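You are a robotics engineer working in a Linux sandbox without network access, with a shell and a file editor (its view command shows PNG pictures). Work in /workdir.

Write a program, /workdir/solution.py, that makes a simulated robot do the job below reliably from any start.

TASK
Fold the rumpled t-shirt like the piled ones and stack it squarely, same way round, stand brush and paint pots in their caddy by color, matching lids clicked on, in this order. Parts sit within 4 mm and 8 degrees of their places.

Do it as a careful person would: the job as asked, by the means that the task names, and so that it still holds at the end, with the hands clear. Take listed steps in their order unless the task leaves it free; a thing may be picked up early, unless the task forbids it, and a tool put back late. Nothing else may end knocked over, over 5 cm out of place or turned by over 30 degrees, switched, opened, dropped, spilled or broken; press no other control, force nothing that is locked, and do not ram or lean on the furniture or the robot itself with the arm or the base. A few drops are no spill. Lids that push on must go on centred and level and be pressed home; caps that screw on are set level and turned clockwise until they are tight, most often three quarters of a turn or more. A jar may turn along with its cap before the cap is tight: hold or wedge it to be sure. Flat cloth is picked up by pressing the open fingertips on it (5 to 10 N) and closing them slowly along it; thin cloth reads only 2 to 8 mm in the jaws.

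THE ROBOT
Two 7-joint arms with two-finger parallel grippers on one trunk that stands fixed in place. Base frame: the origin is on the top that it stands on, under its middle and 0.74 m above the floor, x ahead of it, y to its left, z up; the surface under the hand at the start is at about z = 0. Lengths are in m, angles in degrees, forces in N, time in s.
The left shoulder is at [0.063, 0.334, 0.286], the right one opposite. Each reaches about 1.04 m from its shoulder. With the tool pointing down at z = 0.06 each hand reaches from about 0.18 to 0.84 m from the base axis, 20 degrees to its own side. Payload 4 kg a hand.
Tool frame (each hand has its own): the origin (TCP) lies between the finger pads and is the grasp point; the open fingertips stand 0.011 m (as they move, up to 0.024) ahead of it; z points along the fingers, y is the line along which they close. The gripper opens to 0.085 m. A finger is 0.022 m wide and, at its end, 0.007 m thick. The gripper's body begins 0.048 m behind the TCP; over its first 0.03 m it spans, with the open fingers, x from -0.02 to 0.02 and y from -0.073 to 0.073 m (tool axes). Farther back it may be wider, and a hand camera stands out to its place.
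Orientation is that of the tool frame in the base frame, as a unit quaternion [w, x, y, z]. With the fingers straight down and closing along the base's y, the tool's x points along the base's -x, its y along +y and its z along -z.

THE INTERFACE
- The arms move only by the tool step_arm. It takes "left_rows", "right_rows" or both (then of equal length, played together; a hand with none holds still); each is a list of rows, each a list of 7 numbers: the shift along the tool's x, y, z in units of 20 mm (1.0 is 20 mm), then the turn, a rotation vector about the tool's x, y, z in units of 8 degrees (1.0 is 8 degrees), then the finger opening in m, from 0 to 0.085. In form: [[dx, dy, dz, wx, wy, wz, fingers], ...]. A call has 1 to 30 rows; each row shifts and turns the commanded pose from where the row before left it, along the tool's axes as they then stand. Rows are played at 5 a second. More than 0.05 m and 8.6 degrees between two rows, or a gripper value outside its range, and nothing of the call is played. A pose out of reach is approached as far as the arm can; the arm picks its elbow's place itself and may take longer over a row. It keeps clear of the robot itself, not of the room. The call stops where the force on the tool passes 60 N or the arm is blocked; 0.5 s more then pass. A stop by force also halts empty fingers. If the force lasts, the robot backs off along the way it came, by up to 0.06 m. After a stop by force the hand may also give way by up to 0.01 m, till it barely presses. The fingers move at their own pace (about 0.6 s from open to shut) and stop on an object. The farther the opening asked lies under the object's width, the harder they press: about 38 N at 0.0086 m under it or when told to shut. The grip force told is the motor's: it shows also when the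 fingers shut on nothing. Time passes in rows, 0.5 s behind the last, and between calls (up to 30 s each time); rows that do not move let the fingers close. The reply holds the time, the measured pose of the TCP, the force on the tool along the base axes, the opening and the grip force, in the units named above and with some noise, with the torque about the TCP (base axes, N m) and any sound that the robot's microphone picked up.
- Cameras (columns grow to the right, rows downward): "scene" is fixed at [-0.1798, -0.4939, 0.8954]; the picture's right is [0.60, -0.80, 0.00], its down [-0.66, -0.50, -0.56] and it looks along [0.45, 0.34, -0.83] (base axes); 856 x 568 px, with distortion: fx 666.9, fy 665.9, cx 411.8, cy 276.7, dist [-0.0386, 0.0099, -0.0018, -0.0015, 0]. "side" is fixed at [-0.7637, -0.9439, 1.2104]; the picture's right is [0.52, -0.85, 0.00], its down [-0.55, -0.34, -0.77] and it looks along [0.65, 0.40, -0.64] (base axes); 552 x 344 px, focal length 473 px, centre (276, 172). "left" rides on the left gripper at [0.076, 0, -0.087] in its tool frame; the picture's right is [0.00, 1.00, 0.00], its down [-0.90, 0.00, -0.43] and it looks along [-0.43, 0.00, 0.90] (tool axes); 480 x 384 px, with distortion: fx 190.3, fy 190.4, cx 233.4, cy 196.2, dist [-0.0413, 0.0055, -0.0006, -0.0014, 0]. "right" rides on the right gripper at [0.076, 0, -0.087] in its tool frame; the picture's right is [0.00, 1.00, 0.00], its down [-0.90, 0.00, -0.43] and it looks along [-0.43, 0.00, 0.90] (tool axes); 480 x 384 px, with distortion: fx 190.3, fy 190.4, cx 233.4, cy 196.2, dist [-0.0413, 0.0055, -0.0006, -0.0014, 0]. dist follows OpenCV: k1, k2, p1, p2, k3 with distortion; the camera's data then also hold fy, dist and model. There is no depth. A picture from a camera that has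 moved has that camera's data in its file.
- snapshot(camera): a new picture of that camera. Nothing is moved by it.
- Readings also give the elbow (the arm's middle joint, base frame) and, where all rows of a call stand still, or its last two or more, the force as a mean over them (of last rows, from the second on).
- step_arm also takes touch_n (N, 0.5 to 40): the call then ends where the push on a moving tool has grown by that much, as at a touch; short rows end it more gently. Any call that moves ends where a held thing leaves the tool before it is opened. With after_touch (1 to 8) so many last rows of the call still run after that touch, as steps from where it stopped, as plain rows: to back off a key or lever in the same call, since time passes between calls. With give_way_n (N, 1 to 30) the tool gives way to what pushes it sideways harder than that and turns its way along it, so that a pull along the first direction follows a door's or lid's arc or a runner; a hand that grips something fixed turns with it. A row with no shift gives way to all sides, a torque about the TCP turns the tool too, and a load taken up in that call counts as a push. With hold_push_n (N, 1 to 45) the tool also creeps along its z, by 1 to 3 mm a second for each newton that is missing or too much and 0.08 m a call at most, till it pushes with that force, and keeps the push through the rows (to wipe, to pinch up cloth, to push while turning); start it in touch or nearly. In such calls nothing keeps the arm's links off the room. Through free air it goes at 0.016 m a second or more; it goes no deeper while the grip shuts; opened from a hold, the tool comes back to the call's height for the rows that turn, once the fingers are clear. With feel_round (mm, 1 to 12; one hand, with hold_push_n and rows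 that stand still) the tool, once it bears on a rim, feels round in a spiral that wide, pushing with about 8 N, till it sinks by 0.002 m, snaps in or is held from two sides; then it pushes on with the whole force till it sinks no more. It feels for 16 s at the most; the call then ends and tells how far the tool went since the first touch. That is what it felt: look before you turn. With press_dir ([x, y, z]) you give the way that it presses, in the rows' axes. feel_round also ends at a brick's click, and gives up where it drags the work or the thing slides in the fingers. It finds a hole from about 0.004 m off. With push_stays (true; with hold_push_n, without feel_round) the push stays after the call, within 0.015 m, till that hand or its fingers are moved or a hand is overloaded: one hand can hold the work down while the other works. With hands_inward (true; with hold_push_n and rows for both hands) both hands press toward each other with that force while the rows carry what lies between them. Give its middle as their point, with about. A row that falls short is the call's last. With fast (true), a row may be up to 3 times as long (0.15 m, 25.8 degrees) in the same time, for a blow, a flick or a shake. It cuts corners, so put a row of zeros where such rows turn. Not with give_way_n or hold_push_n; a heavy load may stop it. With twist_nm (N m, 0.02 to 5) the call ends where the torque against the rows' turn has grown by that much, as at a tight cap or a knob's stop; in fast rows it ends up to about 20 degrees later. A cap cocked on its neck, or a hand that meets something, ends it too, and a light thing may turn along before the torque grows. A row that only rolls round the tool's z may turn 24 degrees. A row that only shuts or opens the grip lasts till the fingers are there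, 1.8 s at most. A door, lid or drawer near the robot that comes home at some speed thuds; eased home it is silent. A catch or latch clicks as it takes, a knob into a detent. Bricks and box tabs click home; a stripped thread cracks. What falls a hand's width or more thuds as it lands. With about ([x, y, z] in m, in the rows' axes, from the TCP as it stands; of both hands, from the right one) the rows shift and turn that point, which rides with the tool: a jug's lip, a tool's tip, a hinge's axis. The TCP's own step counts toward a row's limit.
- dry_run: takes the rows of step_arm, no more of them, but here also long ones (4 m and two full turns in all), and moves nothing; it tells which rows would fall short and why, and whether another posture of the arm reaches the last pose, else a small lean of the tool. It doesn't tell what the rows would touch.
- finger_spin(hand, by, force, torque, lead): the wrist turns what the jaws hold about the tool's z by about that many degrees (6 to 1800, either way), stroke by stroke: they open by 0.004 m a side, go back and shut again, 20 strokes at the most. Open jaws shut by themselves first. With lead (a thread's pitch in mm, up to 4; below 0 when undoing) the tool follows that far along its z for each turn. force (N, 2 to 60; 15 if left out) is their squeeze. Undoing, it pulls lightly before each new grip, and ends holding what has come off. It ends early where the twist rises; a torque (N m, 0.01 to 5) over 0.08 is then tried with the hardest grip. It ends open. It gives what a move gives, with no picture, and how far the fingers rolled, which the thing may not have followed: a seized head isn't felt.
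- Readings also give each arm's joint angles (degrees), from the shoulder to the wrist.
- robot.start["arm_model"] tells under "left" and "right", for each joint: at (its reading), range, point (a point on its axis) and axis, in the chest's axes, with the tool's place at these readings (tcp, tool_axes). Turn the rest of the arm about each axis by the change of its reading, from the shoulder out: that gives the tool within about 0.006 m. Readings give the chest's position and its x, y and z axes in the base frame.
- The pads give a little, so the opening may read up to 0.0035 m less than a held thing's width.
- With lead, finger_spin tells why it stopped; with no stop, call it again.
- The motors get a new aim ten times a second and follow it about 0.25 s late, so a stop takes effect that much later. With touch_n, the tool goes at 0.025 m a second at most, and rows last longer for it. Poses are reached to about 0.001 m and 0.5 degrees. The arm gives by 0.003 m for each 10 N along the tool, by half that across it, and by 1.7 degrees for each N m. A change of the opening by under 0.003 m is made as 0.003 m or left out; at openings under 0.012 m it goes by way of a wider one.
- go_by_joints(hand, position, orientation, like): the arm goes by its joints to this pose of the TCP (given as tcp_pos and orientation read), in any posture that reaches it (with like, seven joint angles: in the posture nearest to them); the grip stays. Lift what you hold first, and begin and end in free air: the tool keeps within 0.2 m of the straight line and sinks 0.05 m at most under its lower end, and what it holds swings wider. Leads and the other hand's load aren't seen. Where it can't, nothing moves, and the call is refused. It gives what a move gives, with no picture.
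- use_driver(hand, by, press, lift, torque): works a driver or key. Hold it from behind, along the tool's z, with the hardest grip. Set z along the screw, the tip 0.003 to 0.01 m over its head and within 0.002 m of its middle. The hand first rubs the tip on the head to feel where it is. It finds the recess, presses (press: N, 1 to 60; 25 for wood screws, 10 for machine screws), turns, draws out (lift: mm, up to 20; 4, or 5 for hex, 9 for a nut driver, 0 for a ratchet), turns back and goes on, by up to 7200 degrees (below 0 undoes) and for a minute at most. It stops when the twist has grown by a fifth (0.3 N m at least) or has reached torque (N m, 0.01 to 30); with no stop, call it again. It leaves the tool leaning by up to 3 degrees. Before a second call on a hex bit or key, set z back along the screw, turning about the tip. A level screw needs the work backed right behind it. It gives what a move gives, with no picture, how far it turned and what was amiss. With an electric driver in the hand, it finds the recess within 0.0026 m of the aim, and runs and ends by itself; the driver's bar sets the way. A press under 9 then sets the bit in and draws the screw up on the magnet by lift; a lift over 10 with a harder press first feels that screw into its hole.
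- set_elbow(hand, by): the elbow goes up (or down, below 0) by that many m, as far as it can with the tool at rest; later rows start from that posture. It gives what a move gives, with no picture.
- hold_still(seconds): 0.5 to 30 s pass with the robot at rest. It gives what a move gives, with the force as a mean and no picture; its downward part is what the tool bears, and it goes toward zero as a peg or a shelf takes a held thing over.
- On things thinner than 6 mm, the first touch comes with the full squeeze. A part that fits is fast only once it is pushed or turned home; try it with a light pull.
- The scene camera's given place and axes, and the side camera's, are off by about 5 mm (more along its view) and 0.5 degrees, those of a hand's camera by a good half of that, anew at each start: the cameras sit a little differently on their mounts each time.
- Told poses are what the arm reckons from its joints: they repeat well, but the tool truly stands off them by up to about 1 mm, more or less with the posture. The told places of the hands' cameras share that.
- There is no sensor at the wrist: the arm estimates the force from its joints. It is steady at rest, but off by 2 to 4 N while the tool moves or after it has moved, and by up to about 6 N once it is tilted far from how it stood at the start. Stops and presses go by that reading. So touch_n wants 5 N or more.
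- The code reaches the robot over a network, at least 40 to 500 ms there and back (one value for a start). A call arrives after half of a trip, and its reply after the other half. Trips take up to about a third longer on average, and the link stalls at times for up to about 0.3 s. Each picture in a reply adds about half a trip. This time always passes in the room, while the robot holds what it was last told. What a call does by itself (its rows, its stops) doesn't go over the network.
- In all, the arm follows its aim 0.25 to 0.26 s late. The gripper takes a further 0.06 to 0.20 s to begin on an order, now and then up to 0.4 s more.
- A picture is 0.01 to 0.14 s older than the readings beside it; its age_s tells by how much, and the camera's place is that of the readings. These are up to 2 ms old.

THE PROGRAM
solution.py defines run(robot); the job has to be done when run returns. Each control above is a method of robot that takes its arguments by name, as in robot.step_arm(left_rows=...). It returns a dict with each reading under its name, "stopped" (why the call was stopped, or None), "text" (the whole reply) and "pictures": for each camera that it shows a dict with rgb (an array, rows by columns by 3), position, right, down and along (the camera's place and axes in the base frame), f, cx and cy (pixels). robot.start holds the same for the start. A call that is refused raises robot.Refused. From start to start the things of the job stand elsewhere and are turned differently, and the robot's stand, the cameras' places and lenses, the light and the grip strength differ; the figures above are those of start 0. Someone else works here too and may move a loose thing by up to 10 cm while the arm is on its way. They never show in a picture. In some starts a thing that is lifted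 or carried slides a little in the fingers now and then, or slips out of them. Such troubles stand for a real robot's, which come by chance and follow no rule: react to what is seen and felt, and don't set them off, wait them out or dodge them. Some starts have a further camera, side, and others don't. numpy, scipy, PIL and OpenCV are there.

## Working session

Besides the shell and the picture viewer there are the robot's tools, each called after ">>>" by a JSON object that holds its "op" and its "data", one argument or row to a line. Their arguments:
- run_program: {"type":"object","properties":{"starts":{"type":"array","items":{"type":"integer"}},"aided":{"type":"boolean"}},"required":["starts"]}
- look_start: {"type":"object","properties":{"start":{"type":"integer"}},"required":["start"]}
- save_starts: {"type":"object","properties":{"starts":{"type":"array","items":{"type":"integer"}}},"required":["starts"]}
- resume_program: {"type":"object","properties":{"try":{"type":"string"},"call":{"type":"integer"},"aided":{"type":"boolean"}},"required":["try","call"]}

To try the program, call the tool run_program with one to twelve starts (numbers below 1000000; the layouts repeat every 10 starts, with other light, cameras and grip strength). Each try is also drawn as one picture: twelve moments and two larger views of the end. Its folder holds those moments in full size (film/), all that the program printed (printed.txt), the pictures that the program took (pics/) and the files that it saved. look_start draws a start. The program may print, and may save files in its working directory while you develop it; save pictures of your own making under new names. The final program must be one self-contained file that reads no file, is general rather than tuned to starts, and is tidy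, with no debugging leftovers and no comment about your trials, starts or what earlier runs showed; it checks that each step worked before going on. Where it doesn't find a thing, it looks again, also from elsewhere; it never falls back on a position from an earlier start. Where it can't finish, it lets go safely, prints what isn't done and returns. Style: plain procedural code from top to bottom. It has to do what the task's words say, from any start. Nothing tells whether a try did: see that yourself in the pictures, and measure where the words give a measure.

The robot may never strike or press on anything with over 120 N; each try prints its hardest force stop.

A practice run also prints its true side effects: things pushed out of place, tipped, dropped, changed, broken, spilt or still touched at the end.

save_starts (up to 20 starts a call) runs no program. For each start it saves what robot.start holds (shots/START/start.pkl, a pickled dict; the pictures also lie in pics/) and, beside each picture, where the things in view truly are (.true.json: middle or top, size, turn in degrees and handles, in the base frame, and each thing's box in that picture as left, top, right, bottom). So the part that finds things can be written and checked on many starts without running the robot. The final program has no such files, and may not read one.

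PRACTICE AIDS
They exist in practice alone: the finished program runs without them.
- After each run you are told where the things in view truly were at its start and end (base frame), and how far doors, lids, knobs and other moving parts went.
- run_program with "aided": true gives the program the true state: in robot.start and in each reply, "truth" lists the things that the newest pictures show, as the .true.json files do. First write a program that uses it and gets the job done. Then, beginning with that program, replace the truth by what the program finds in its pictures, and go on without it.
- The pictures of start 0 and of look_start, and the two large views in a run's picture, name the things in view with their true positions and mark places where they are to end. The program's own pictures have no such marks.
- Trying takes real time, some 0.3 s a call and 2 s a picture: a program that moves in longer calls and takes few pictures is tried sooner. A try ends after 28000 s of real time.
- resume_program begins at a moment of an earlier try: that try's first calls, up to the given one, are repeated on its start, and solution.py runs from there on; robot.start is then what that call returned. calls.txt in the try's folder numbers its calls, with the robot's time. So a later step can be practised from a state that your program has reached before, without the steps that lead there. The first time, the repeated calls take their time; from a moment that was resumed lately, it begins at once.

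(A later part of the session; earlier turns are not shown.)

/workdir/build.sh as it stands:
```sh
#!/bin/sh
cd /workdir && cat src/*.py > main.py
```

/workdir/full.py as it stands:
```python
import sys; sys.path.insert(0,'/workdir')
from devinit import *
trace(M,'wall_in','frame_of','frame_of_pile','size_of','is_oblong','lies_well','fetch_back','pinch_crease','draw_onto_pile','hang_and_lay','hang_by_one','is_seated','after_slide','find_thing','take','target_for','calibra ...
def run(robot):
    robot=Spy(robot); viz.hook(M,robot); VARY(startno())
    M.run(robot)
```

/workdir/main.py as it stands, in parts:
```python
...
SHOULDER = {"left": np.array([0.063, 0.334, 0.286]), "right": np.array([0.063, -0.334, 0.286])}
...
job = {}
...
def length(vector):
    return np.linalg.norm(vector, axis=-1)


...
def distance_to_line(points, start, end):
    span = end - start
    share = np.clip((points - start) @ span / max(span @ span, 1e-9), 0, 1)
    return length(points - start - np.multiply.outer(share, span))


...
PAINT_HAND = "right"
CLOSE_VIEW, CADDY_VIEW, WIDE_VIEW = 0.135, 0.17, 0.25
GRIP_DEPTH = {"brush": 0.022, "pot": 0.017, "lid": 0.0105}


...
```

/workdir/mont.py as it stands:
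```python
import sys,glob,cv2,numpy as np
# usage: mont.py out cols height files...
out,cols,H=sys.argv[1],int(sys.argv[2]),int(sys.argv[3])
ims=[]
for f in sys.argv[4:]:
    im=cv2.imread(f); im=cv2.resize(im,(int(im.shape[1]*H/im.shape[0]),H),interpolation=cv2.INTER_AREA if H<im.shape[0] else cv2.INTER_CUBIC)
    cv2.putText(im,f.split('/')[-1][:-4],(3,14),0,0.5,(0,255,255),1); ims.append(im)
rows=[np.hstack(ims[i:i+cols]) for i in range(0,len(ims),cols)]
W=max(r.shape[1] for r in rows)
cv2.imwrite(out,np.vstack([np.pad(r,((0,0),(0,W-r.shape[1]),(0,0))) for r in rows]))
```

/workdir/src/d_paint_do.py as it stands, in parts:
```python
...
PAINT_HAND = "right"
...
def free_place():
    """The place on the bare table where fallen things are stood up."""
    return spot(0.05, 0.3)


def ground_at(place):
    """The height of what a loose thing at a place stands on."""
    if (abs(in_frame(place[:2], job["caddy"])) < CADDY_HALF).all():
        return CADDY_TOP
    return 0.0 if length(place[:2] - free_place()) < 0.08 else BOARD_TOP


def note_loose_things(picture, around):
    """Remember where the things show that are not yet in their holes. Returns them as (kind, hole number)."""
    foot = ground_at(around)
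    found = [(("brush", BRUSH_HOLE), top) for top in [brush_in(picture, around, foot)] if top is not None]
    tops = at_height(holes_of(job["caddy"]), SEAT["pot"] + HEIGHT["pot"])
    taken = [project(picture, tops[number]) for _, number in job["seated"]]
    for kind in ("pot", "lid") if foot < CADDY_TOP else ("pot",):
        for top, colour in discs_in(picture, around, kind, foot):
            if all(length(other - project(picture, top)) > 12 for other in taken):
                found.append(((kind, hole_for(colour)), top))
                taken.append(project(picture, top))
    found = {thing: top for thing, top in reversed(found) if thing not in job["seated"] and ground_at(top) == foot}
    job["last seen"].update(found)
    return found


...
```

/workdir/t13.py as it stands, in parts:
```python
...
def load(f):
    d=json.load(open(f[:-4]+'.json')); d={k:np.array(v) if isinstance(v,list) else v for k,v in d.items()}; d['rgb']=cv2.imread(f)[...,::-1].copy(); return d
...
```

```bash
cd /workdir; cat src/b1_shirt_see.py src/b2_shirt_do.py | wc; cat src/b2_shirt_do.py
```

```text
    569    3448   27233


# ---------------------------------------------------------------- spreading the shirt

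WORK_MIDDLE = 0.33
SLACK_SPAN = 0.41
SIDE = {"left": -1, "right": 1}
HANG_HEIGHT, CLEAR_HEIGHT, LAID_HEIGHT = 0.42, 0.12, 0.032


def spot(aside, back):
    """A place on the table, so far to the right of the free part's middle and back from the wall."""
    distance, ahead = job["wall"]
    return turned((distance - back, -WORK_MIDDLE - aside), ahead)


def aside_of(place):
    return (place - spot(0, 0)) @ toward(job["wall"][1] - 90)


def yaw_near(hand, point, wanted):
    """The yaw nearest to the wanted one that the wrist can take at a point."""
    out = bearing(hand, point)
    return np.clip(wanted, out + 18, out + 342)


def find_wall():
    for place, yaw in (((0.38, 0.0), 135), ((0.36, 0.08), 90), ((0.42, 0.04), 45)):
        move("left", way(place, z=0.33, yaw=yaw))
        job["wall"] = wall_in(look("left"))
        if job["wall"] is not None:
            return
    raise RuntimeError("the table's far edge is not to be seen")


def park(hand):
    """A pose beside the free part of the table, out of the other arm's way."""
    place = spot(0.25, 0.4) if hand == "right" else spot(-0.35, 0.18)
    return way(place, z=0.3, yaw=bearing(hand, place) + 180, lean=(0, 0))


def cloth_view(around):
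    low = {hand: way(z=CLEAR_HEIGHT) for hand in HANDS if pose_of(hand)[2] < CLEAR_HEIGHT - 0.01}
    view = view_pose("left", around, 0.4, job["wall"][1], 0.17)
    gap = view[:2] - SHOULDER["right"][:2]
    view[:2] += toward(heading(gap)) * max(0.21 - length(gap), 0)
    view[6] = OPEN
    if not play(*[low] * bool(low), {"left": view, "right": park("right")}):
        move("right", park("right"))
        move("left", view)
    picture = look("left")
    for hand in HANDS:
        raise_elbow(hand)
    return picture


def see_shirt(first=None):
    """Look for the shirt from above till all of it shows."""
    ahead = job["wall"][1]
    for around in (spot(-0.02, 0.29) if first is None else first, spot(-0.1, 0.45), spot(0.05, 0.4), spot(-0.2, 0.25)):
        for _ in range(3):
            pieces = [piece for piece in pieces_in(cloth_view(around), around, 0.004)
                      if aside_of(piece["points"].mean(0)) > -0.41]
            if not pieces:
                break
            shirt = max(pieces, key=lambda piece: len(piece["points"]))
            if shirt["whole"]:
                return shirt
            around = (farthest(shirt["points"], ahead) + farthest(shirt["points"], ahead + 180)) / 2
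            around -= toward(ahead - 90) * (aside_of(around) + 0.05)
    raise RuntimeError("the shirt is not to be seen")


def holds_cloth(hand):
    return job["opening"][hand] == 0 and opening_of(hand) > 0.001


def at_fingertips(point, yaw, lean, opening):
    """The pose that has the fingertips' lowest edge at a point."""
    axes = tool_axes(way(yaw=yaw, lean=lean))
    place = point + [0, 0, 0.011 * abs(axes[2, 0]) + opening / 2 * abs(axes[2, 1])] - axes[:, 2] * tip_ahead(opening)
    return way(place, yaw=yaw, lean=lean, opening=opening)


def pinch(places, yaws, opening=0.03, leans=None, ground=0.0):
    """Press the open fingertips on the cloth and close them along it. Tells whether all hands hold it."""
    leans = {hand: reach_lean(hand, at_height(places[hand], ground + 0.025)) + (leans[hand] if leans else 0)
             for hand in places}

    def stage(hands, opening, z, **more):
        return dict({hand: at_fingertips(at_height(places[hand], ground + z), yaws[hand], leans[hand], opening)
                     for hand in hands}, **more)

    empty, approach = list(places), [0.09, 0.015]
    for depth in (0.001, 0.0025):
        if not empty or not play(*[stage(empty, opening, z) for z in approach]):
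            break
        play(stage(empty, opening, -depth, stride=0.007), stage(empty, 0, -depth))
        empty, approach = [hand for hand in places if not holds_cloth(hand)], [0.02] * 3
    return not empty


def release(hands, brushing=(), onward=(0, 0)):
    """Open the fingers and lift the hands. An edge that was turned over curls back unless it is brushed onward."""
    now = {hand: pose_of(hand) for hand in hands}
    play(*[{hand: way(opening=0.03) for hand in hands}] * 2, {hand: way(z=now[hand][2] + 0.004) for hand in hands},
         dict({hand: way(now[hand][:2] + onward) for hand in brushing}, stride=0.012),
         {hand: way(z=max(now[hand][2] + 0.06, CLEAR_HEIGHT)) for hand in hands})


def hang_and_lay(places, outward, stretch=False, brushing=()):
    """Lift the shirt by two places, let it hang free and draw it out over the table.

    Outward is toward the wall, else it goes toward the robot. Tells whether that worked.
    """
    ahead = job["wall"][1]
    places = dict(zip(HANDS, sorted(places, key=lambda place: -place @ toward(ahead + 70))))
    line = places["right"] - places["left"]
    yaws = {hand: yaw_near(hand, places[hand], wrap(heading(line) + 180, ahead + 90)) for hand in HANDS}

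    def stage(span, back, z, **more):
        spots = {hand: at_height(spot(SIDE[hand] * span / 2, back), z) for hand in HANDS}
        return dict({hand: way(spots[hand], yaw=ahead + 90, lean=reach_lean(hand, spots[hand])) for hand in HANDS}, **more)

    span = min(length(line) - 0.002, SLACK_SPAN)
    if pinch(places, yaws) and play(stage(span, 0.29, HANG_HEIGHT)):
        for _ in range(2 * stretch):
            if span < SLACK_SPAN:
                taut = not play(stage(SLACK_SPAN, 0.29, HANG_HEIGHT, stride=0.005), touch_n=5.5)
                span = length((pose_of("left") - pose_of("right"))[:2]) - 0.02 if taut else SLACK_SPAN
        drop = 0.3 if span > 0.36 else 0.375
        first, last = (0.115 + drop, 0.115) if outward else (0.08, 0.08 + drop)
        path = [(first, HANG_HEIGHT), (first, drop + 0.01), (last, LAID_HEIGHT)]
        if all(map(holds_cloth, HANDS)) and play(*[stage(span, back, z) for back, z in path]):
            release(HANDS, brushing, 0.035 * toward(ahead))
            return True
    lay_down()
    return False


def lay_down():
    """Let go of the cloth, but not from a height: what hangs is trailed across the table by one hand."""
    full = [hand for hand in HANDS if holds_cloth(hand) and pose_of(hand)[2] > CLEAR_HEIGHT][:1]
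    others = [hand for hand in HANDS if hand not in full and job["opening"][hand] < OPEN]
    if others:
        release(others)
    for hand in full:
        other = HANDS[hand == "left"]
        go_to(other, park(other))
        place = at_height(spot(-0.03 - 0.1 * SIDE[hand], 0.28), HANG_HEIGHT)
        go_to(hand, way(place, yaw=yaw_near(hand, place, pose_of(hand)[3]), lean=reach_lean(hand, place)))
        move(hand, way(spot(0.2 * SIDE[hand] - 0.03, 0.28), z=LAID_HEIGHT, lean=(0, 0)))
        release([hand])


def go_to(hand, goal):
    """Go to a pose at height. To or from the pile the left arm goes by its joints, which keeps its elbow off the wall."""
    now = pose_of(hand)
    if hand == "left" and min(now[0], goal[0]) < 0.02:
        angles = [bearing(hand, now), bearing(hand, goal)]
        for angle in angles if abs(angles[1] - angles[0]) > 30 else angles[1:]:
            pose = way(SHOULDER[hand][:2] + 0.22 * toward(angle), z=max(now[2], 0.28), yaw=angle + 90, lean=(0, 0))
            go_by_joints(hand, pose, [-angle, -10, 0, 122, 0, 68, 90])
    return move(hand, goal)


def hang_by_one(place, ground=0.0):
    """Lift the shirt by one place and trail it across the free part of the table."""
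    yaw = bearing("left", place) + 90
    go_to("left", way(place, z=0.25, yaw=yaw, lean=reach_lean("left", at_height(place, 0.25))))
    hung = pinch({"left": place}, {"left": yaw}, ground=ground) and move("left", way(z=0.35))
    lay_down()
    return hung


def hang_by_tips(points, tips, outward):
    """Hang the shirt up by two tips, or by one where both hands have no room. Tells whether that worked."""
    places = [inside(points, tip, 0.012) for tip in tips]
    rightmost = max(places, key=aside_of)
    if length(places[0] - places[1]) < NEAREST_HANDS or aside_of(rightmost) < -0.23:
        return hang_by_one(rightmost)
    return hang_and_lay(places, outward, stretch=True)


def spread_shirt():
    """Hang the shirt up and lay it down till it lies flat on its face, its hem toward the wall.

    The end that hangs free falls open, so it is the next to be held. Returns the shirt's own axes, and the shirt.
    """
    ahead = job["wall"][1]
    held, outward, misses, leeway = None, False, 0, 0.0
    for attempt in range(36):
        shirt = see_shirt()
        points = shirt["points"]
        likeness, angle, corners = hem_of(points)
        frame = frame_of(points, angle, corners)
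        askew = abs(wrap(frame[1] - ahead - 180))
        has_hem = likeness > 0.9 and area(points) > 0.06
        is_open = held == "hem" and has_hem and askew < 12 and size_of(shirt, frame)[0] > 0.33
        if is_open and area(shirt["print"]) > 0.001:
            held, hung = "side", hang_and_lay(from_frame([[0.015, 0.13], [0.31, 0.13]], frame), True)
        elif is_open and tucked_under(points, frame) < leeway:
            return frame, shirt
        elif misses > 1:
            held, hung = None, hang_by_one(inside(points, farthest(points, ahead + 130 * misses), 0.015))
        elif has_hem and held != "hem":
            places = [inside(points, corner, 0.017) for corner in corners]
            held, outward, hung = "hem", True, hang_and_lay(places, True, brushing=HANDS if askew > 45 else ())
        elif held and attempt % 9:
            tips = end_tips(points, ahead + 180 * outward)
            held, outward, hung = "end", not outward, hang_by_tips(points, tips, not outward)
        else:
            held, outward, hung = "tips", False, hang_by_tips(points, farthest_tips(points), False)
        held, misses, leeway = held if hung else None, 0 if hung else misses + 1, leeway + 0.004 * is_open
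    raise RuntimeError("the shirt does not come to lie flat")


# ---------------------------------------------------------------- folding and stacking the shirt

FOLDED = np.array([0.197, 0.176])
PILE_TOP = 0.04
CREASE_SPAN, CARRY_HEIGHT = 0.12, 0.25
PAST_MAST = (-0.13, 0.105)


def fold_over(starts, ends, yaws, thickness, brushing, leans=None):
    """Pinch the cloth, carry it over in an arc and let go."""
    arc = []
    for angle in np.linspace(0, 180, 13)[1:]:
        arc.append({})
        for hand, start in starts.items():
            level, rise = toward(angle) * [-0.5, 0.36] + [0.5, 0]
            place = at_height(start + (ends[hand] - start) * level,
                              length(ends[hand] - start) * rise + thickness * angle / 180)
            lean = reach_lean(hand, place + [0, 0, 0.025]) + (leans[hand] if leans else 0)
            arc[-1][hand] = at_fingertips(place, yaws[hand], lean, 0)
    folded = pinch(starts, yaws, leans=leans) and play(*arc)
    release(starts, brushing if folded else (), 0.032 * toward(heading(ends["left"] - starts["left"])))


def fold_side(frame, shirt, side):
    """Fold in all that lies beyond the folded width on one side. Returns the shirt as it then lies."""
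    edge = FOLDED[1] / 2
    for _ in range(4):
        points = in_frame(shirt["points"], frame) * [1, side]
        body = points[(abs(points[:, 0] - 0.18) < 0.05) & (points[:, 1] > 0)]
        beyond = points[points[:, 1] > np.clip(area(body) / 0.1, edge, edge + 0.018) + 0.012]
        if area(beyond) < 0.0003:
            break
        tips = [farthest(beyond, 135), farthest(beyond[beyond[:, 0] > beyond[:, 0].mean()], 80)]
        if length(tips[0] - tips[1]) < 0.18:
            tips = [farthest(beyond, 90)]
        tips = [inside(points, tip, 0.014) for tip in tips]
        starts, ends = {}, {}
        for hand, (along, across) in zip(HANDS, tips):
            # The hem is folded a little narrower than the shoulders, so that it hides under them in the end.
            inward = min(2 * edge + (0.008 if along < 0.15 else 0.016) - across, max(across - 0.074, 0.04))
            starts[hand], ends[hand] = from_frame([[along, across * side], [along, inward * side]], frame)
        yaw = wrap(frame[1], job["wall"][1], 180)
        fold_over(starts, ends, {"left": yaw, "right": yaw + 180}, 0.012, ["left"] if tips[0][0] < 0.15 else [])
        shirt = see_shirt(from_frame([SHIRT_LENGTH / 2, 0], frame))
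    return shirt


def is_oblong(shirt, frame, size, tolerance):
    """Whether the shirt fills an oblong of about that length and width in its own axes."""
    extent = size_of(shirt, frame)
    return (abs(extent - size) < tolerance).all() and area(shirt["points"]) > 0.83 * extent.prod()


def fold_half(frame, shirt):
    """Fold the strip's hem up to just short of its collar. Returns the shirt as it then lies."""
    points = in_frame(shirt["points"], frame)
    crease = points[:, 0].max() - FOLDED[0]
    hem = points[points[:, 0] < points[:, 0].min() + 0.06, 1]
    rightward = wrap(frame[1], job["wall"][1], 180) - 90
    starts, ends = {}, {}
    for hand in HANDS:
        across = (hem.min() + hem.max()) / 2 + 0.06 * SIDE[hand] * toward(rightward) @ toward(frame[1] + 90)
        along = points[np.argsort(abs(points[:, 1] - across))[:800], 0].min() + 0.013
        starts[hand] = from_frame([along, across], frame)
        ends[hand] = from_frame([2 * crease - along - 0.03, across], frame)
    fold_over(starts, ends, dict.fromkeys(HANDS, rightward + 180), 0.026, HANDS,
              {hand: -14 * SIDE[hand] * toward(rightward) for hand in HANDS})
    return see_shirt(from_frame([crease + FOLDED[0] / 2, 0], frame))


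def pile_view(around, z):
    view = view_pose("left", around, 0.28, bearing("left", around) + 90, 0.26)
    view[6] = OPEN
    go_to("left", view)
    return pieces_in(look("left"), around, z)


def see_pile():
    """Look for the pile beside the left arm till all of it shows."""
    for around in np.array([[-0.13, 0.15], [-0.2, 0.1], [-0.16, 0.25]]):
        for _ in range(3):
            pieces = [piece for piece in pile_view(around, PILE_TOP - 0.008)
                      if area(piece["points"]) > 0.01 and len(piece["print"])]
            if not pieces:
                break
            pile = min(pieces, key=lambda piece: length(piece["points"].mean(0) - around))
            if pile["whole"] and length(pile["points"].mean(0) - around) < 0.04:
                return pile
            around = pile["points"].mean(0)
    raise RuntimeError("the pile is not to be seen")


def on_crease(middle, angle, z, left_room=0.21):
    """Both hands' poses with the fingertips on the folded shirt's crease, its face toward a heading.

    The wrists lean apart, away from the left shoulder, and the right one stays in front of the mast.
    """
    shoulder, stage, apart = SHOULDER["left"][:2], {}, 0.08
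    for hand in HANDS[::-1]:
        outward = toward(angle - 90) * SIDE[hand]
        tip = middle + outward * CREASE_SPAN / 2
        wrist = tip + outward * apart
        room = np.interp(length(tip - shoulder), [0.075, 0.11], [0.29, left_room if hand == "left" else 0.21])
        while length(wrist - shoulder) < room:
            wrist = wrist - toward(angle) * 0.005
        if hand == "right" and wrist[0] < 0.08:
            wrist = np.maximum(wrist, PAST_MAST)
        apart = max(apart, 0.14 - (wrist - tip) @ outward)
        lean = toward(heading(tip - wrist)) * np.degrees(np.arcsin(length(tip - wrist) / (WRIST_TO_TCP + tip_ahead(0))))
        stage[hand] = way(at_fingertips(at_height(tip, z), angle + (270 if hand == "right" else -84), lean, 0)[:6])
    return stage


def pinch_crease(frame, shirt):
    """Take the folded shirt's crease in both hands and raise it about its collar end, till it hangs free."""
    points = in_frame(shirt["points"], frame)
    edge = points[points[:, 0] < points[:, 0].min() + 0.04, 1]
    across = (edge.min() + edge.max()) / 2
    ends = [points[abs(points[:, 1] - across - side * CREASE_SPAN / 2) < 0.015, 0].min() + 0.014 for side in (-1, 1)]
    middle = from_frame([np.mean(ends), across], frame)
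    angle = wrap(frame[1] + 180 - np.degrees((ends[1] - ends[0]) / CREASE_SPAN))
    right = toward(angle - 90)
    arc = [on_crease(middle - toward(angle) * 0.14 * (1 - level), angle, 0.005 + 0.18 * rise)
           for level, rise in toward(np.arange(15, 91, 15))]
    return (pinch({hand: middle + right * SIDE[hand] * CREASE_SPAN / 2 for hand in HANDS},
                  {"left": angle - 84, "right": angle + 270}, 0.04, {hand: -14 * SIDE[hand] * right for hand in HANDS})
            and play(*arc, on_crease(middle - toward(angle) * 0.14, angle, CARRY_HEIGHT), stride=0.025))


def draw_onto_pile(pile_frame, folded_length):
    """Let the hanging shirt down beyond the pile's collar edge and draw it over that edge, face up.

    Whether that works or not, the hands come back round the mast the way they went.
    """
    def over_pile(path):
        return [on_crease(from_frame([along, aside * np.clip(along / 0.1 + 0.5, 0, 1)], pile_frame), pile_frame[1], z, 0.28)
                for along, z in path]

    # Where the mast makes both hands lean to one side, they steer the shirt's lower end that way.
    leans = sum(pose[4:6] for pose in on_crease(from_frame([0.035, 0], pile_frame), pile_frame[1], 0.1).values())
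    aside = 0.001 * max(leans @ toward(pile_frame[1] - 90) - 10, 0)
    base = in_frame(SHOULDER["left"][:2], pile_frame)
    first = np.clip(base[0] - np.sqrt(max(0.107 ** 2 - (abs(base[1]) - CREASE_SPAN / 2) ** 2, 0)), 0.114, 0.135)
    last, low = 0.032 - folded_length / 2, PILE_TOP + 0.012
    gap = [on_crease(np.array([0.13, 0.07]), 45, CARRY_HEIGHT),
           on_crease(np.array([0.02, 0.16]), (45 + pile_frame[1]) / 2, CARRY_HEIGHT)]
    draw = over_pile([(0.085, 0.19), (0.035, 0.165), (-0.005, 0.12)])
    laid = (play(*gap, *over_pile([(first, CARRY_HEIGHT)]), stride=0.025)
            and play(*over_pile([(first, 0.205)]), *draw, *over_pile([(-0.035, 0.075), (last, 0.065), (last, low)]),
                     stride=0.018))
    if laid:
        brush = over_pile([(last, low + 0.012), (last - 0.032, low + 0.012), (last - 0.025, 0.12)])
        play(*[dict.fromkeys(HANDS, way(opening=0.035))] * 2, *brush[:2], dict(brush[2], stride=0.03), stride=0.012)
    reached = np.argmin([length((stage["right"] - pose_of("right"))[:3]) for stage in gap + draw])
    if not play(*(gap + draw)[reached::-1], stride=0.03) and pose_of("right")[0] < 0.05:
        raise RuntimeError("the right arm does not get back round the mast")
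    return laid


def lies_well(pile):
    """Whether the shirt shows smooth on the pile, its print up and its edges near the pile's."""
    pile_frame = frame_of_pile(pile)
    move("right", park("right"))
    stack = max(pile_view(pile_frame[0], PILE_TOP + 0.018), key=lambda piece: len(piece["points"]))
    outline, creases = (in_frame(stack[part], pile_frame) for part in ("points", "creases"))
    return (0.7 < area(stack["print"]) / area(pile["print"]) < 1.6 and (abs(outline) < FOLDED / 2 + 0.021).all()
            and area(creases[creases[:, 0] < 0.03]) < 0.0004)


def fetch_back(pile):
    """Bring the shirt back to the free part of the table from the hand, from the pile or from beside it."""
    full = [hand for hand in HANDS if holds_cloth(hand)]
    if full:
        play({hand: way(z=CARRY_HEIGHT) for hand in full})
    lay_down()
    if full:
        return
    move("right", park("right"))
    pile_frame = frame_of_pile(pile)
    for around in (pile_frame[0], SHOULDER["left"][:2] + 0.2 * toward(-80), spot(-0.13, 0.3)):
        points = np.concatenate([piece["points"] for piece in pile_view(around, 0.02)] + [np.zeros((0, 2))])
        loose = points[(abs(in_frame(points, pile_frame)) > FOLDED / 2 + 0.035).any(1)]
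        if area(loose) > 0.003:
            return hang_by_one(loose[length(loose - loose.mean(0)).argmin()])
    hang_by_one(pile_frame[0], PILE_TOP)


def fold_shirt():
    find_wall()
    for attempt in range(5):
        frame, shirt = spread_shirt()
        for side in (1, -1):
            shirt = fold_side(frame, shirt, side)
        frame = squared(shirt["points"], frame[1])
        for _ in range(3):
            if is_oblong(shirt, frame, [SHIRT_LENGTH - 0.015, FOLDED[1]], [0.035, 0.022]):
                shirt = fold_half(frame, shirt)
        if not is_oblong(shirt, frame, FOLDED, 0.022):
            continue
        pile = see_pile()
        go_to("left", park("left"))
        shirt = see_shirt(shirt["points"].mean(0))
        if pinch_crease(frame, shirt) and draw_onto_pile(frame_of_pile(pile), size_of(shirt, frame)[0]) and lies_well(pile):
            return
        if attempt < 4:
            fetch_back(pile)
    raise RuntimeError("the shirt does not come to lie neatly on the pile")
```

```bash
cd /workdir; ls runs/054_start168/pics | head -80 | tr '\n' ' '; ls shots; python3 - <<'E'
import json,glob,numpy as np
for s in range(10):
    f=sorted(glob.glob(f'shots/{s}/pics/*scene*.true.json')+glob.glob(f'shots/{s}/*scene*.true.json'))
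    if not f: continue
    T=json.load(open(f[0]))
    T=T if isinstance(T,list) else T.get('things',T)
    out=[]
    for t in T:
        p=t.get('middle') or t.get('top')
        out.append((t['name'][:14],np.round(p[:2],2).tolist()))
    print(s,out)
E
```

```text
000_left.json 000_left.png 000_right.json 000_right.png 000_scene.json 000_scene.png 000_side.json 000_side.png 002_left.json 002_left.png 007_right.json 007_right.png 009_right.json 009_right.png 012_right.json 012_right.png 014_right.json 014_right.png 017_right.json 017_right.png 019_right.json 019_right.png 021_right.json 021_right.png 024_right.json 024_right.png 036_right.json 036_right.png 039_right.json 039_right.png 041_right.json 041_right.png 043_right.json 043_right.png 046_right.json 046_right.png 060_right.json 060_right.png 062_right.json 062_right.png 064_right.json 064_right.png 067_right.json 067_right.png 069_right.json 069_right.png 072_right.json 072_right.png 074_right.json 074_right.png 077_right.json 077_right.png 079_right.json 079_right.png 081_right.json 081_right.png 084_right.json 084_right.png 086_right.json 086_right.png 089_right.json 089_right.png 091_right.json 091_right.png 110_right.json 110_right.png 112_right.json 112_right.png 114_right.json 114_right.png 116_right.json 116_right.png 125_right.json 125_right.png 129_right.json 129_right.png 132_right.json 132_right.png 134_right.json 134_right.png 0
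1
10
11
12
13
14
15
16
17
18
19
2
3
4
5
6
7
8
9Traceback (most recent call last):
  File "<stdin>", line 10, in <module>
TypeError: 'NoneType' object is not subscriptable
```

```bash
cd /workdir; cat shots/0/pics/*scene*.true.json | head -c 1500; python3 mont.py v/a.png 3 300 runs/054_start168/pics/{077,079,081}_right.png
```

```text
{"time_s": 0.0, "things": [{"name": "purple t-shirt", "centre": [0.14, -0.099, 0.032], "corners": [[0.132, -0.201, 0.005], [0.248, -0.108, 0.011], [0.156, -0.008, 0.009], [0.038, -0.066, 0.008]], "top_z": 0.115, "own_corners": [[0.094, -0.18, 0.004], [0.162, -0.13, 0.001], [0.242, -0.096, 0.003], [0.052, -0.063, 0.009]], "lies_open": 0.22, "neck": [0.165, -0.012, 0.01], "box": [260, 272, 383, 391]}, {"name": "orange paint pot", "centre": [0.364, -0.435, 0.028], "size": [0.04, 0.04, 0.044], "yaw": -45.0, "tilt": 0, "foot_top_z": [0.006, 0.05], "box": [577, 320, 611, 358]}, {"name": "black paint pot", "centre": [0.415, -0.486, 0.028], "size": [0.04, 0.04, 0.044], "yaw": -45.0, "tilt": 0, "foot_top_z": [0.006, 0.05], "box": [621, 315, 657, 351]}, {"name": "green paint pot", "centre": [0.313, -0.384, 0.028], "size": [0.04, 0.04, 0.044], "yaw": -45.0, "tilt": 0, "foot_top_z": [0.006, 0.05], "box": [530, 326, 562, 364]}, {"name": "stencil brush", "centre": [0.272, -0.527, 0.042], "size": [0.018, 0.018, 0.072], "yaw": -45.0, "tilt": 0, "foot_top_z": [0.006, 0.078], "box": [609, 403, 635, 433]}, {"name": "orange pot lid", "centre": [0.37, -0.537, 0.012], "size": [0.047, 0.047, 0.012], "yaw": -45.0, "tilt": 0, "foot_top_z": [0.006, 0.018], "box": [636, 362, 671, 396]}, {"name": "black pot lid", "centre": [0.262, -0.429, 0.012], "size": [0.047, 0.047, 0.012], "yaw": -45.0, "tilt": 0, "foot_top_z": [0.006, 0.018], "box": [536, 376, 571, 410]}, {"name":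 "green pot lid", "centre": [0.316,
```

View /workdir/v/a.png

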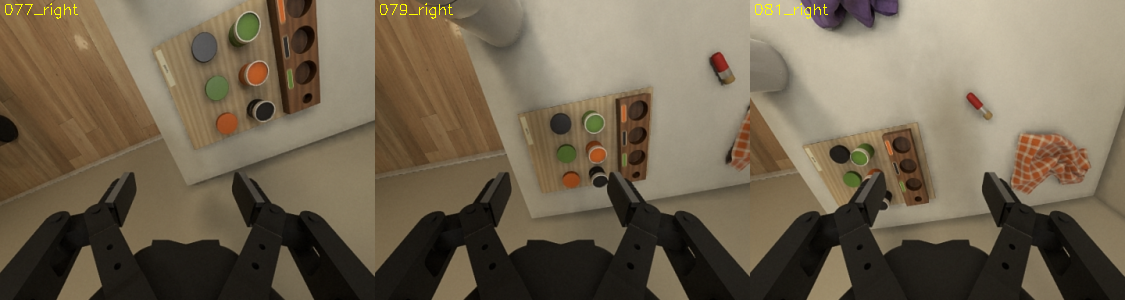

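```bash
cd /workdir; python3 - <<'E'
p='src/d_paint_do.py'
s=open(p).read()
s=s.replace('''    found = {thing: top for thing, top in reversed(found) if thing not in job["seated"] and ground_at(top) == foot}
''','''    found = {thing: top for thing, top in reversed(found)
             if thing not in job["seated"] and ground_at(top) == foot and on_work_top(top)}
''')
s=s.replace('''def note_loose_things(picture, around):''','''def on_work_top(place):
    """Whether a place lies where a loose thing can get to: off the robot's foot, and not far from the caddy."""
    return (length(place[:2] - SHOULDER[PAINT_HAND][:2]) > 0.15
            and distance_to_line(place[:2], job["caddy"][0], free_place()) < 0.31)


def note_loose_things(picture, around):''')
open(p,'w').write(s)
E
./build.sh; python3 - <<'E'
import json,glob,numpy as np
for s in range(10):
    T=json.load(open(sorted(glob.glob(f'/workdir/shots/{s}/pics/*scene*.true.json'))[0]))['things']
    P={t['name']:np.array(t['centre'][:2]) for t in T if 'centre' in t}
    c=[v for k,v in P.items() if 'caddy' in k]
    L=[v for k,v in P.items() if 'pot' in k or 'brush' in k]
    print(s,c,round(max(np.linalg.norm(v-c[0]) for v in L),3) if c else None, round(min(np.linalg.norm(v-[0.063,-0.334]) for v in L),3))
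E
cat > solution.py <<'E'
exec(open('/workdir/full.py').read())
def VARY(n): pass
E
cat devinit.py
```

```text
0 [array([ 0.428, -0.371])] 0.221 0.221
1 [array([ 0.392, -0.407])] 0.219 0.21
2 [] None 0.21
3 [array([ 0.428, -0.442])] 0.221 0.259
4 [array([ 0.428, -0.442])] 0.221 0.259
5 [array([ 0.428, -0.371])] 0.221 0.221
6 [array([ 0.463, -0.407])] 0.219 0.269
7 [] None 0.21
8 [array([ 0.428, -0.371])] 0.221 0.221
9 [] None 0.21
import sys; sys.path.insert(0,'/workdir')
import main as M, viz
from main import *
from spy import *
def init(robot,wall=None,opening=None):
    robot=Spy(robot); viz.hook(M,robot)
    job.update(robot=robot,readings=dict(robot.start),opening=opening or {h:OPEN for h in HANDS},mount={h:np.zeros(6) for h in HANDS},sounds=[],caddy=None,labels=None,seated=[],wall=wall)
    job['last seen']={}
    return robot
def shot(robot,cam,name):
    r=robot.snapshot(camera=cam); cv2.imwrite(name+'.png',r['pictures'][cam]['rgb'][...,::-1])
    t=robot.thing('purple t-shirt')
    if t: log('T',name,{k:t.get(k) for k in('centre','top_z','own_corners','neck','lies_open')})
    return r['pictures'][cam]
def oblique(robot,middle,angle,name):
    """two slanting close views of the pile"""
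    ims=[]
    for yaw,z in ((angle-90,0.17),(angle,0.17)):
        p=way(middle+toward(yaw)*(-0.05),z=z,yaw=yaw,lean=(0,0),opening=OPEN); p[4:6]=reach_lean('left',p[:3])
        move('left',p); pic=look('left')
        c=project(pic,at_height(middle,0.05)).astype(int); im=np.pad(pic['rgb'],((150,150),(150,150),(0,0)))
        ims.append(im[c[1]+30:c[1]+270,c[0]+30:c[0]+270])
    cv2.imwrite(name+'.png',np.hstack(ims)[...,::-1])
def segd(a,b,c,d):
    t=np.linspace(0,1,25)[:,None]; P=a+(b-a)*t
    return min(distance_to_line(p,c,d) for p in P)
def segs(h):
    p=pose_of(h); ax=tool_axes(p); w=p[:3]-ax[:,2]*WRIST_TO_TCP; e=np.array(job['readings'][h+'_elbow']); cam=p[:3]+ax@[0.076,0,-0.1]
    return {'up':(SHOULDER[h],e,0.048),'fore':(e,w,0.046),'hand':(w,p[:3]-ax[:,2]*0.08,0.046),'cam':(cam-ax[:,1]*0.02,cam+ax[:,1]*0.02,0.025),'base':(SHOULDER[h]*[1,1,0],SHOULDER[h],0.048)}
def clearance(tag=''):
    S={h:segs(h) for h in HANDS}; m=(np.array([0,0,0.1]),np.array([-0.2,0,0.9]))
    mast=min((segd(a,b,*m)-r-0.014,h[0]+k) for h in HANDS for k,(a,b,r) in S[h].items())
    arms=min((segd(a,b,c,d)-r-s,k+'-'+l) for k,(a,b,r) in S['left'].items() for l,(c,d,s) in S['right'].items())
    e=job['readings']['left_elbow']
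    log('CLEAR',tag,'mast %.3f %s'%mast,'arms %.3f %s'%arms,'elbow v %.3f'%((e[0]+e[1])*.7071),'qL',np.round(job['readings']['left_joint angles']),'qR',np.round(job['readings']['right_joint angles']))
```

```bash
cd /workdir; python3 - <<'E'
p='src/d_paint_do.py'
s=open(p).read()
s=s.replace('''def on_work_top(place):
    """Whether a place lies where a loose thing can get to: off the robot's foot, and not far from the caddy."""
    return (length(place[:2] - SHOULDER[PAINT_HAND][:2]) > 0.15
            and distance_to_line(place[:2], job["caddy"][0], free_place()) < 0.31)


''','')
s=s.replace('''    found = {thing: top for thing, top in reversed(found)
             if thing not in job["seated"] and ground_at(top) == foot and on_work_top(top)}
''','''    found = {thing: top for thing, top in reversed(found) if thing not in job["seated"] and ground_at(top) == foot
             and distance_to_line(top[:2], job["caddy"][0], free_place()) < FARTHEST_FROM_CADDY}
''')
s=s.replace('''CLOSE_VIEW, CADDY_VIEW, WIDE_VIEW = 0.135, 0.17, 0.25
''','''CLOSE_VIEW, CADDY_VIEW, WIDE_VIEW = 0.135, 0.17, 0.25
FARTHEST_FROM_CADDY = 0.35
''')
open(p,'w').write(s)
E
./build.sh; wc main.py; cat build.sh
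```

```text
 1396  8042 64868 main.py
#!/bin/sh
cd /workdir && cat src/*.py > main.py
```

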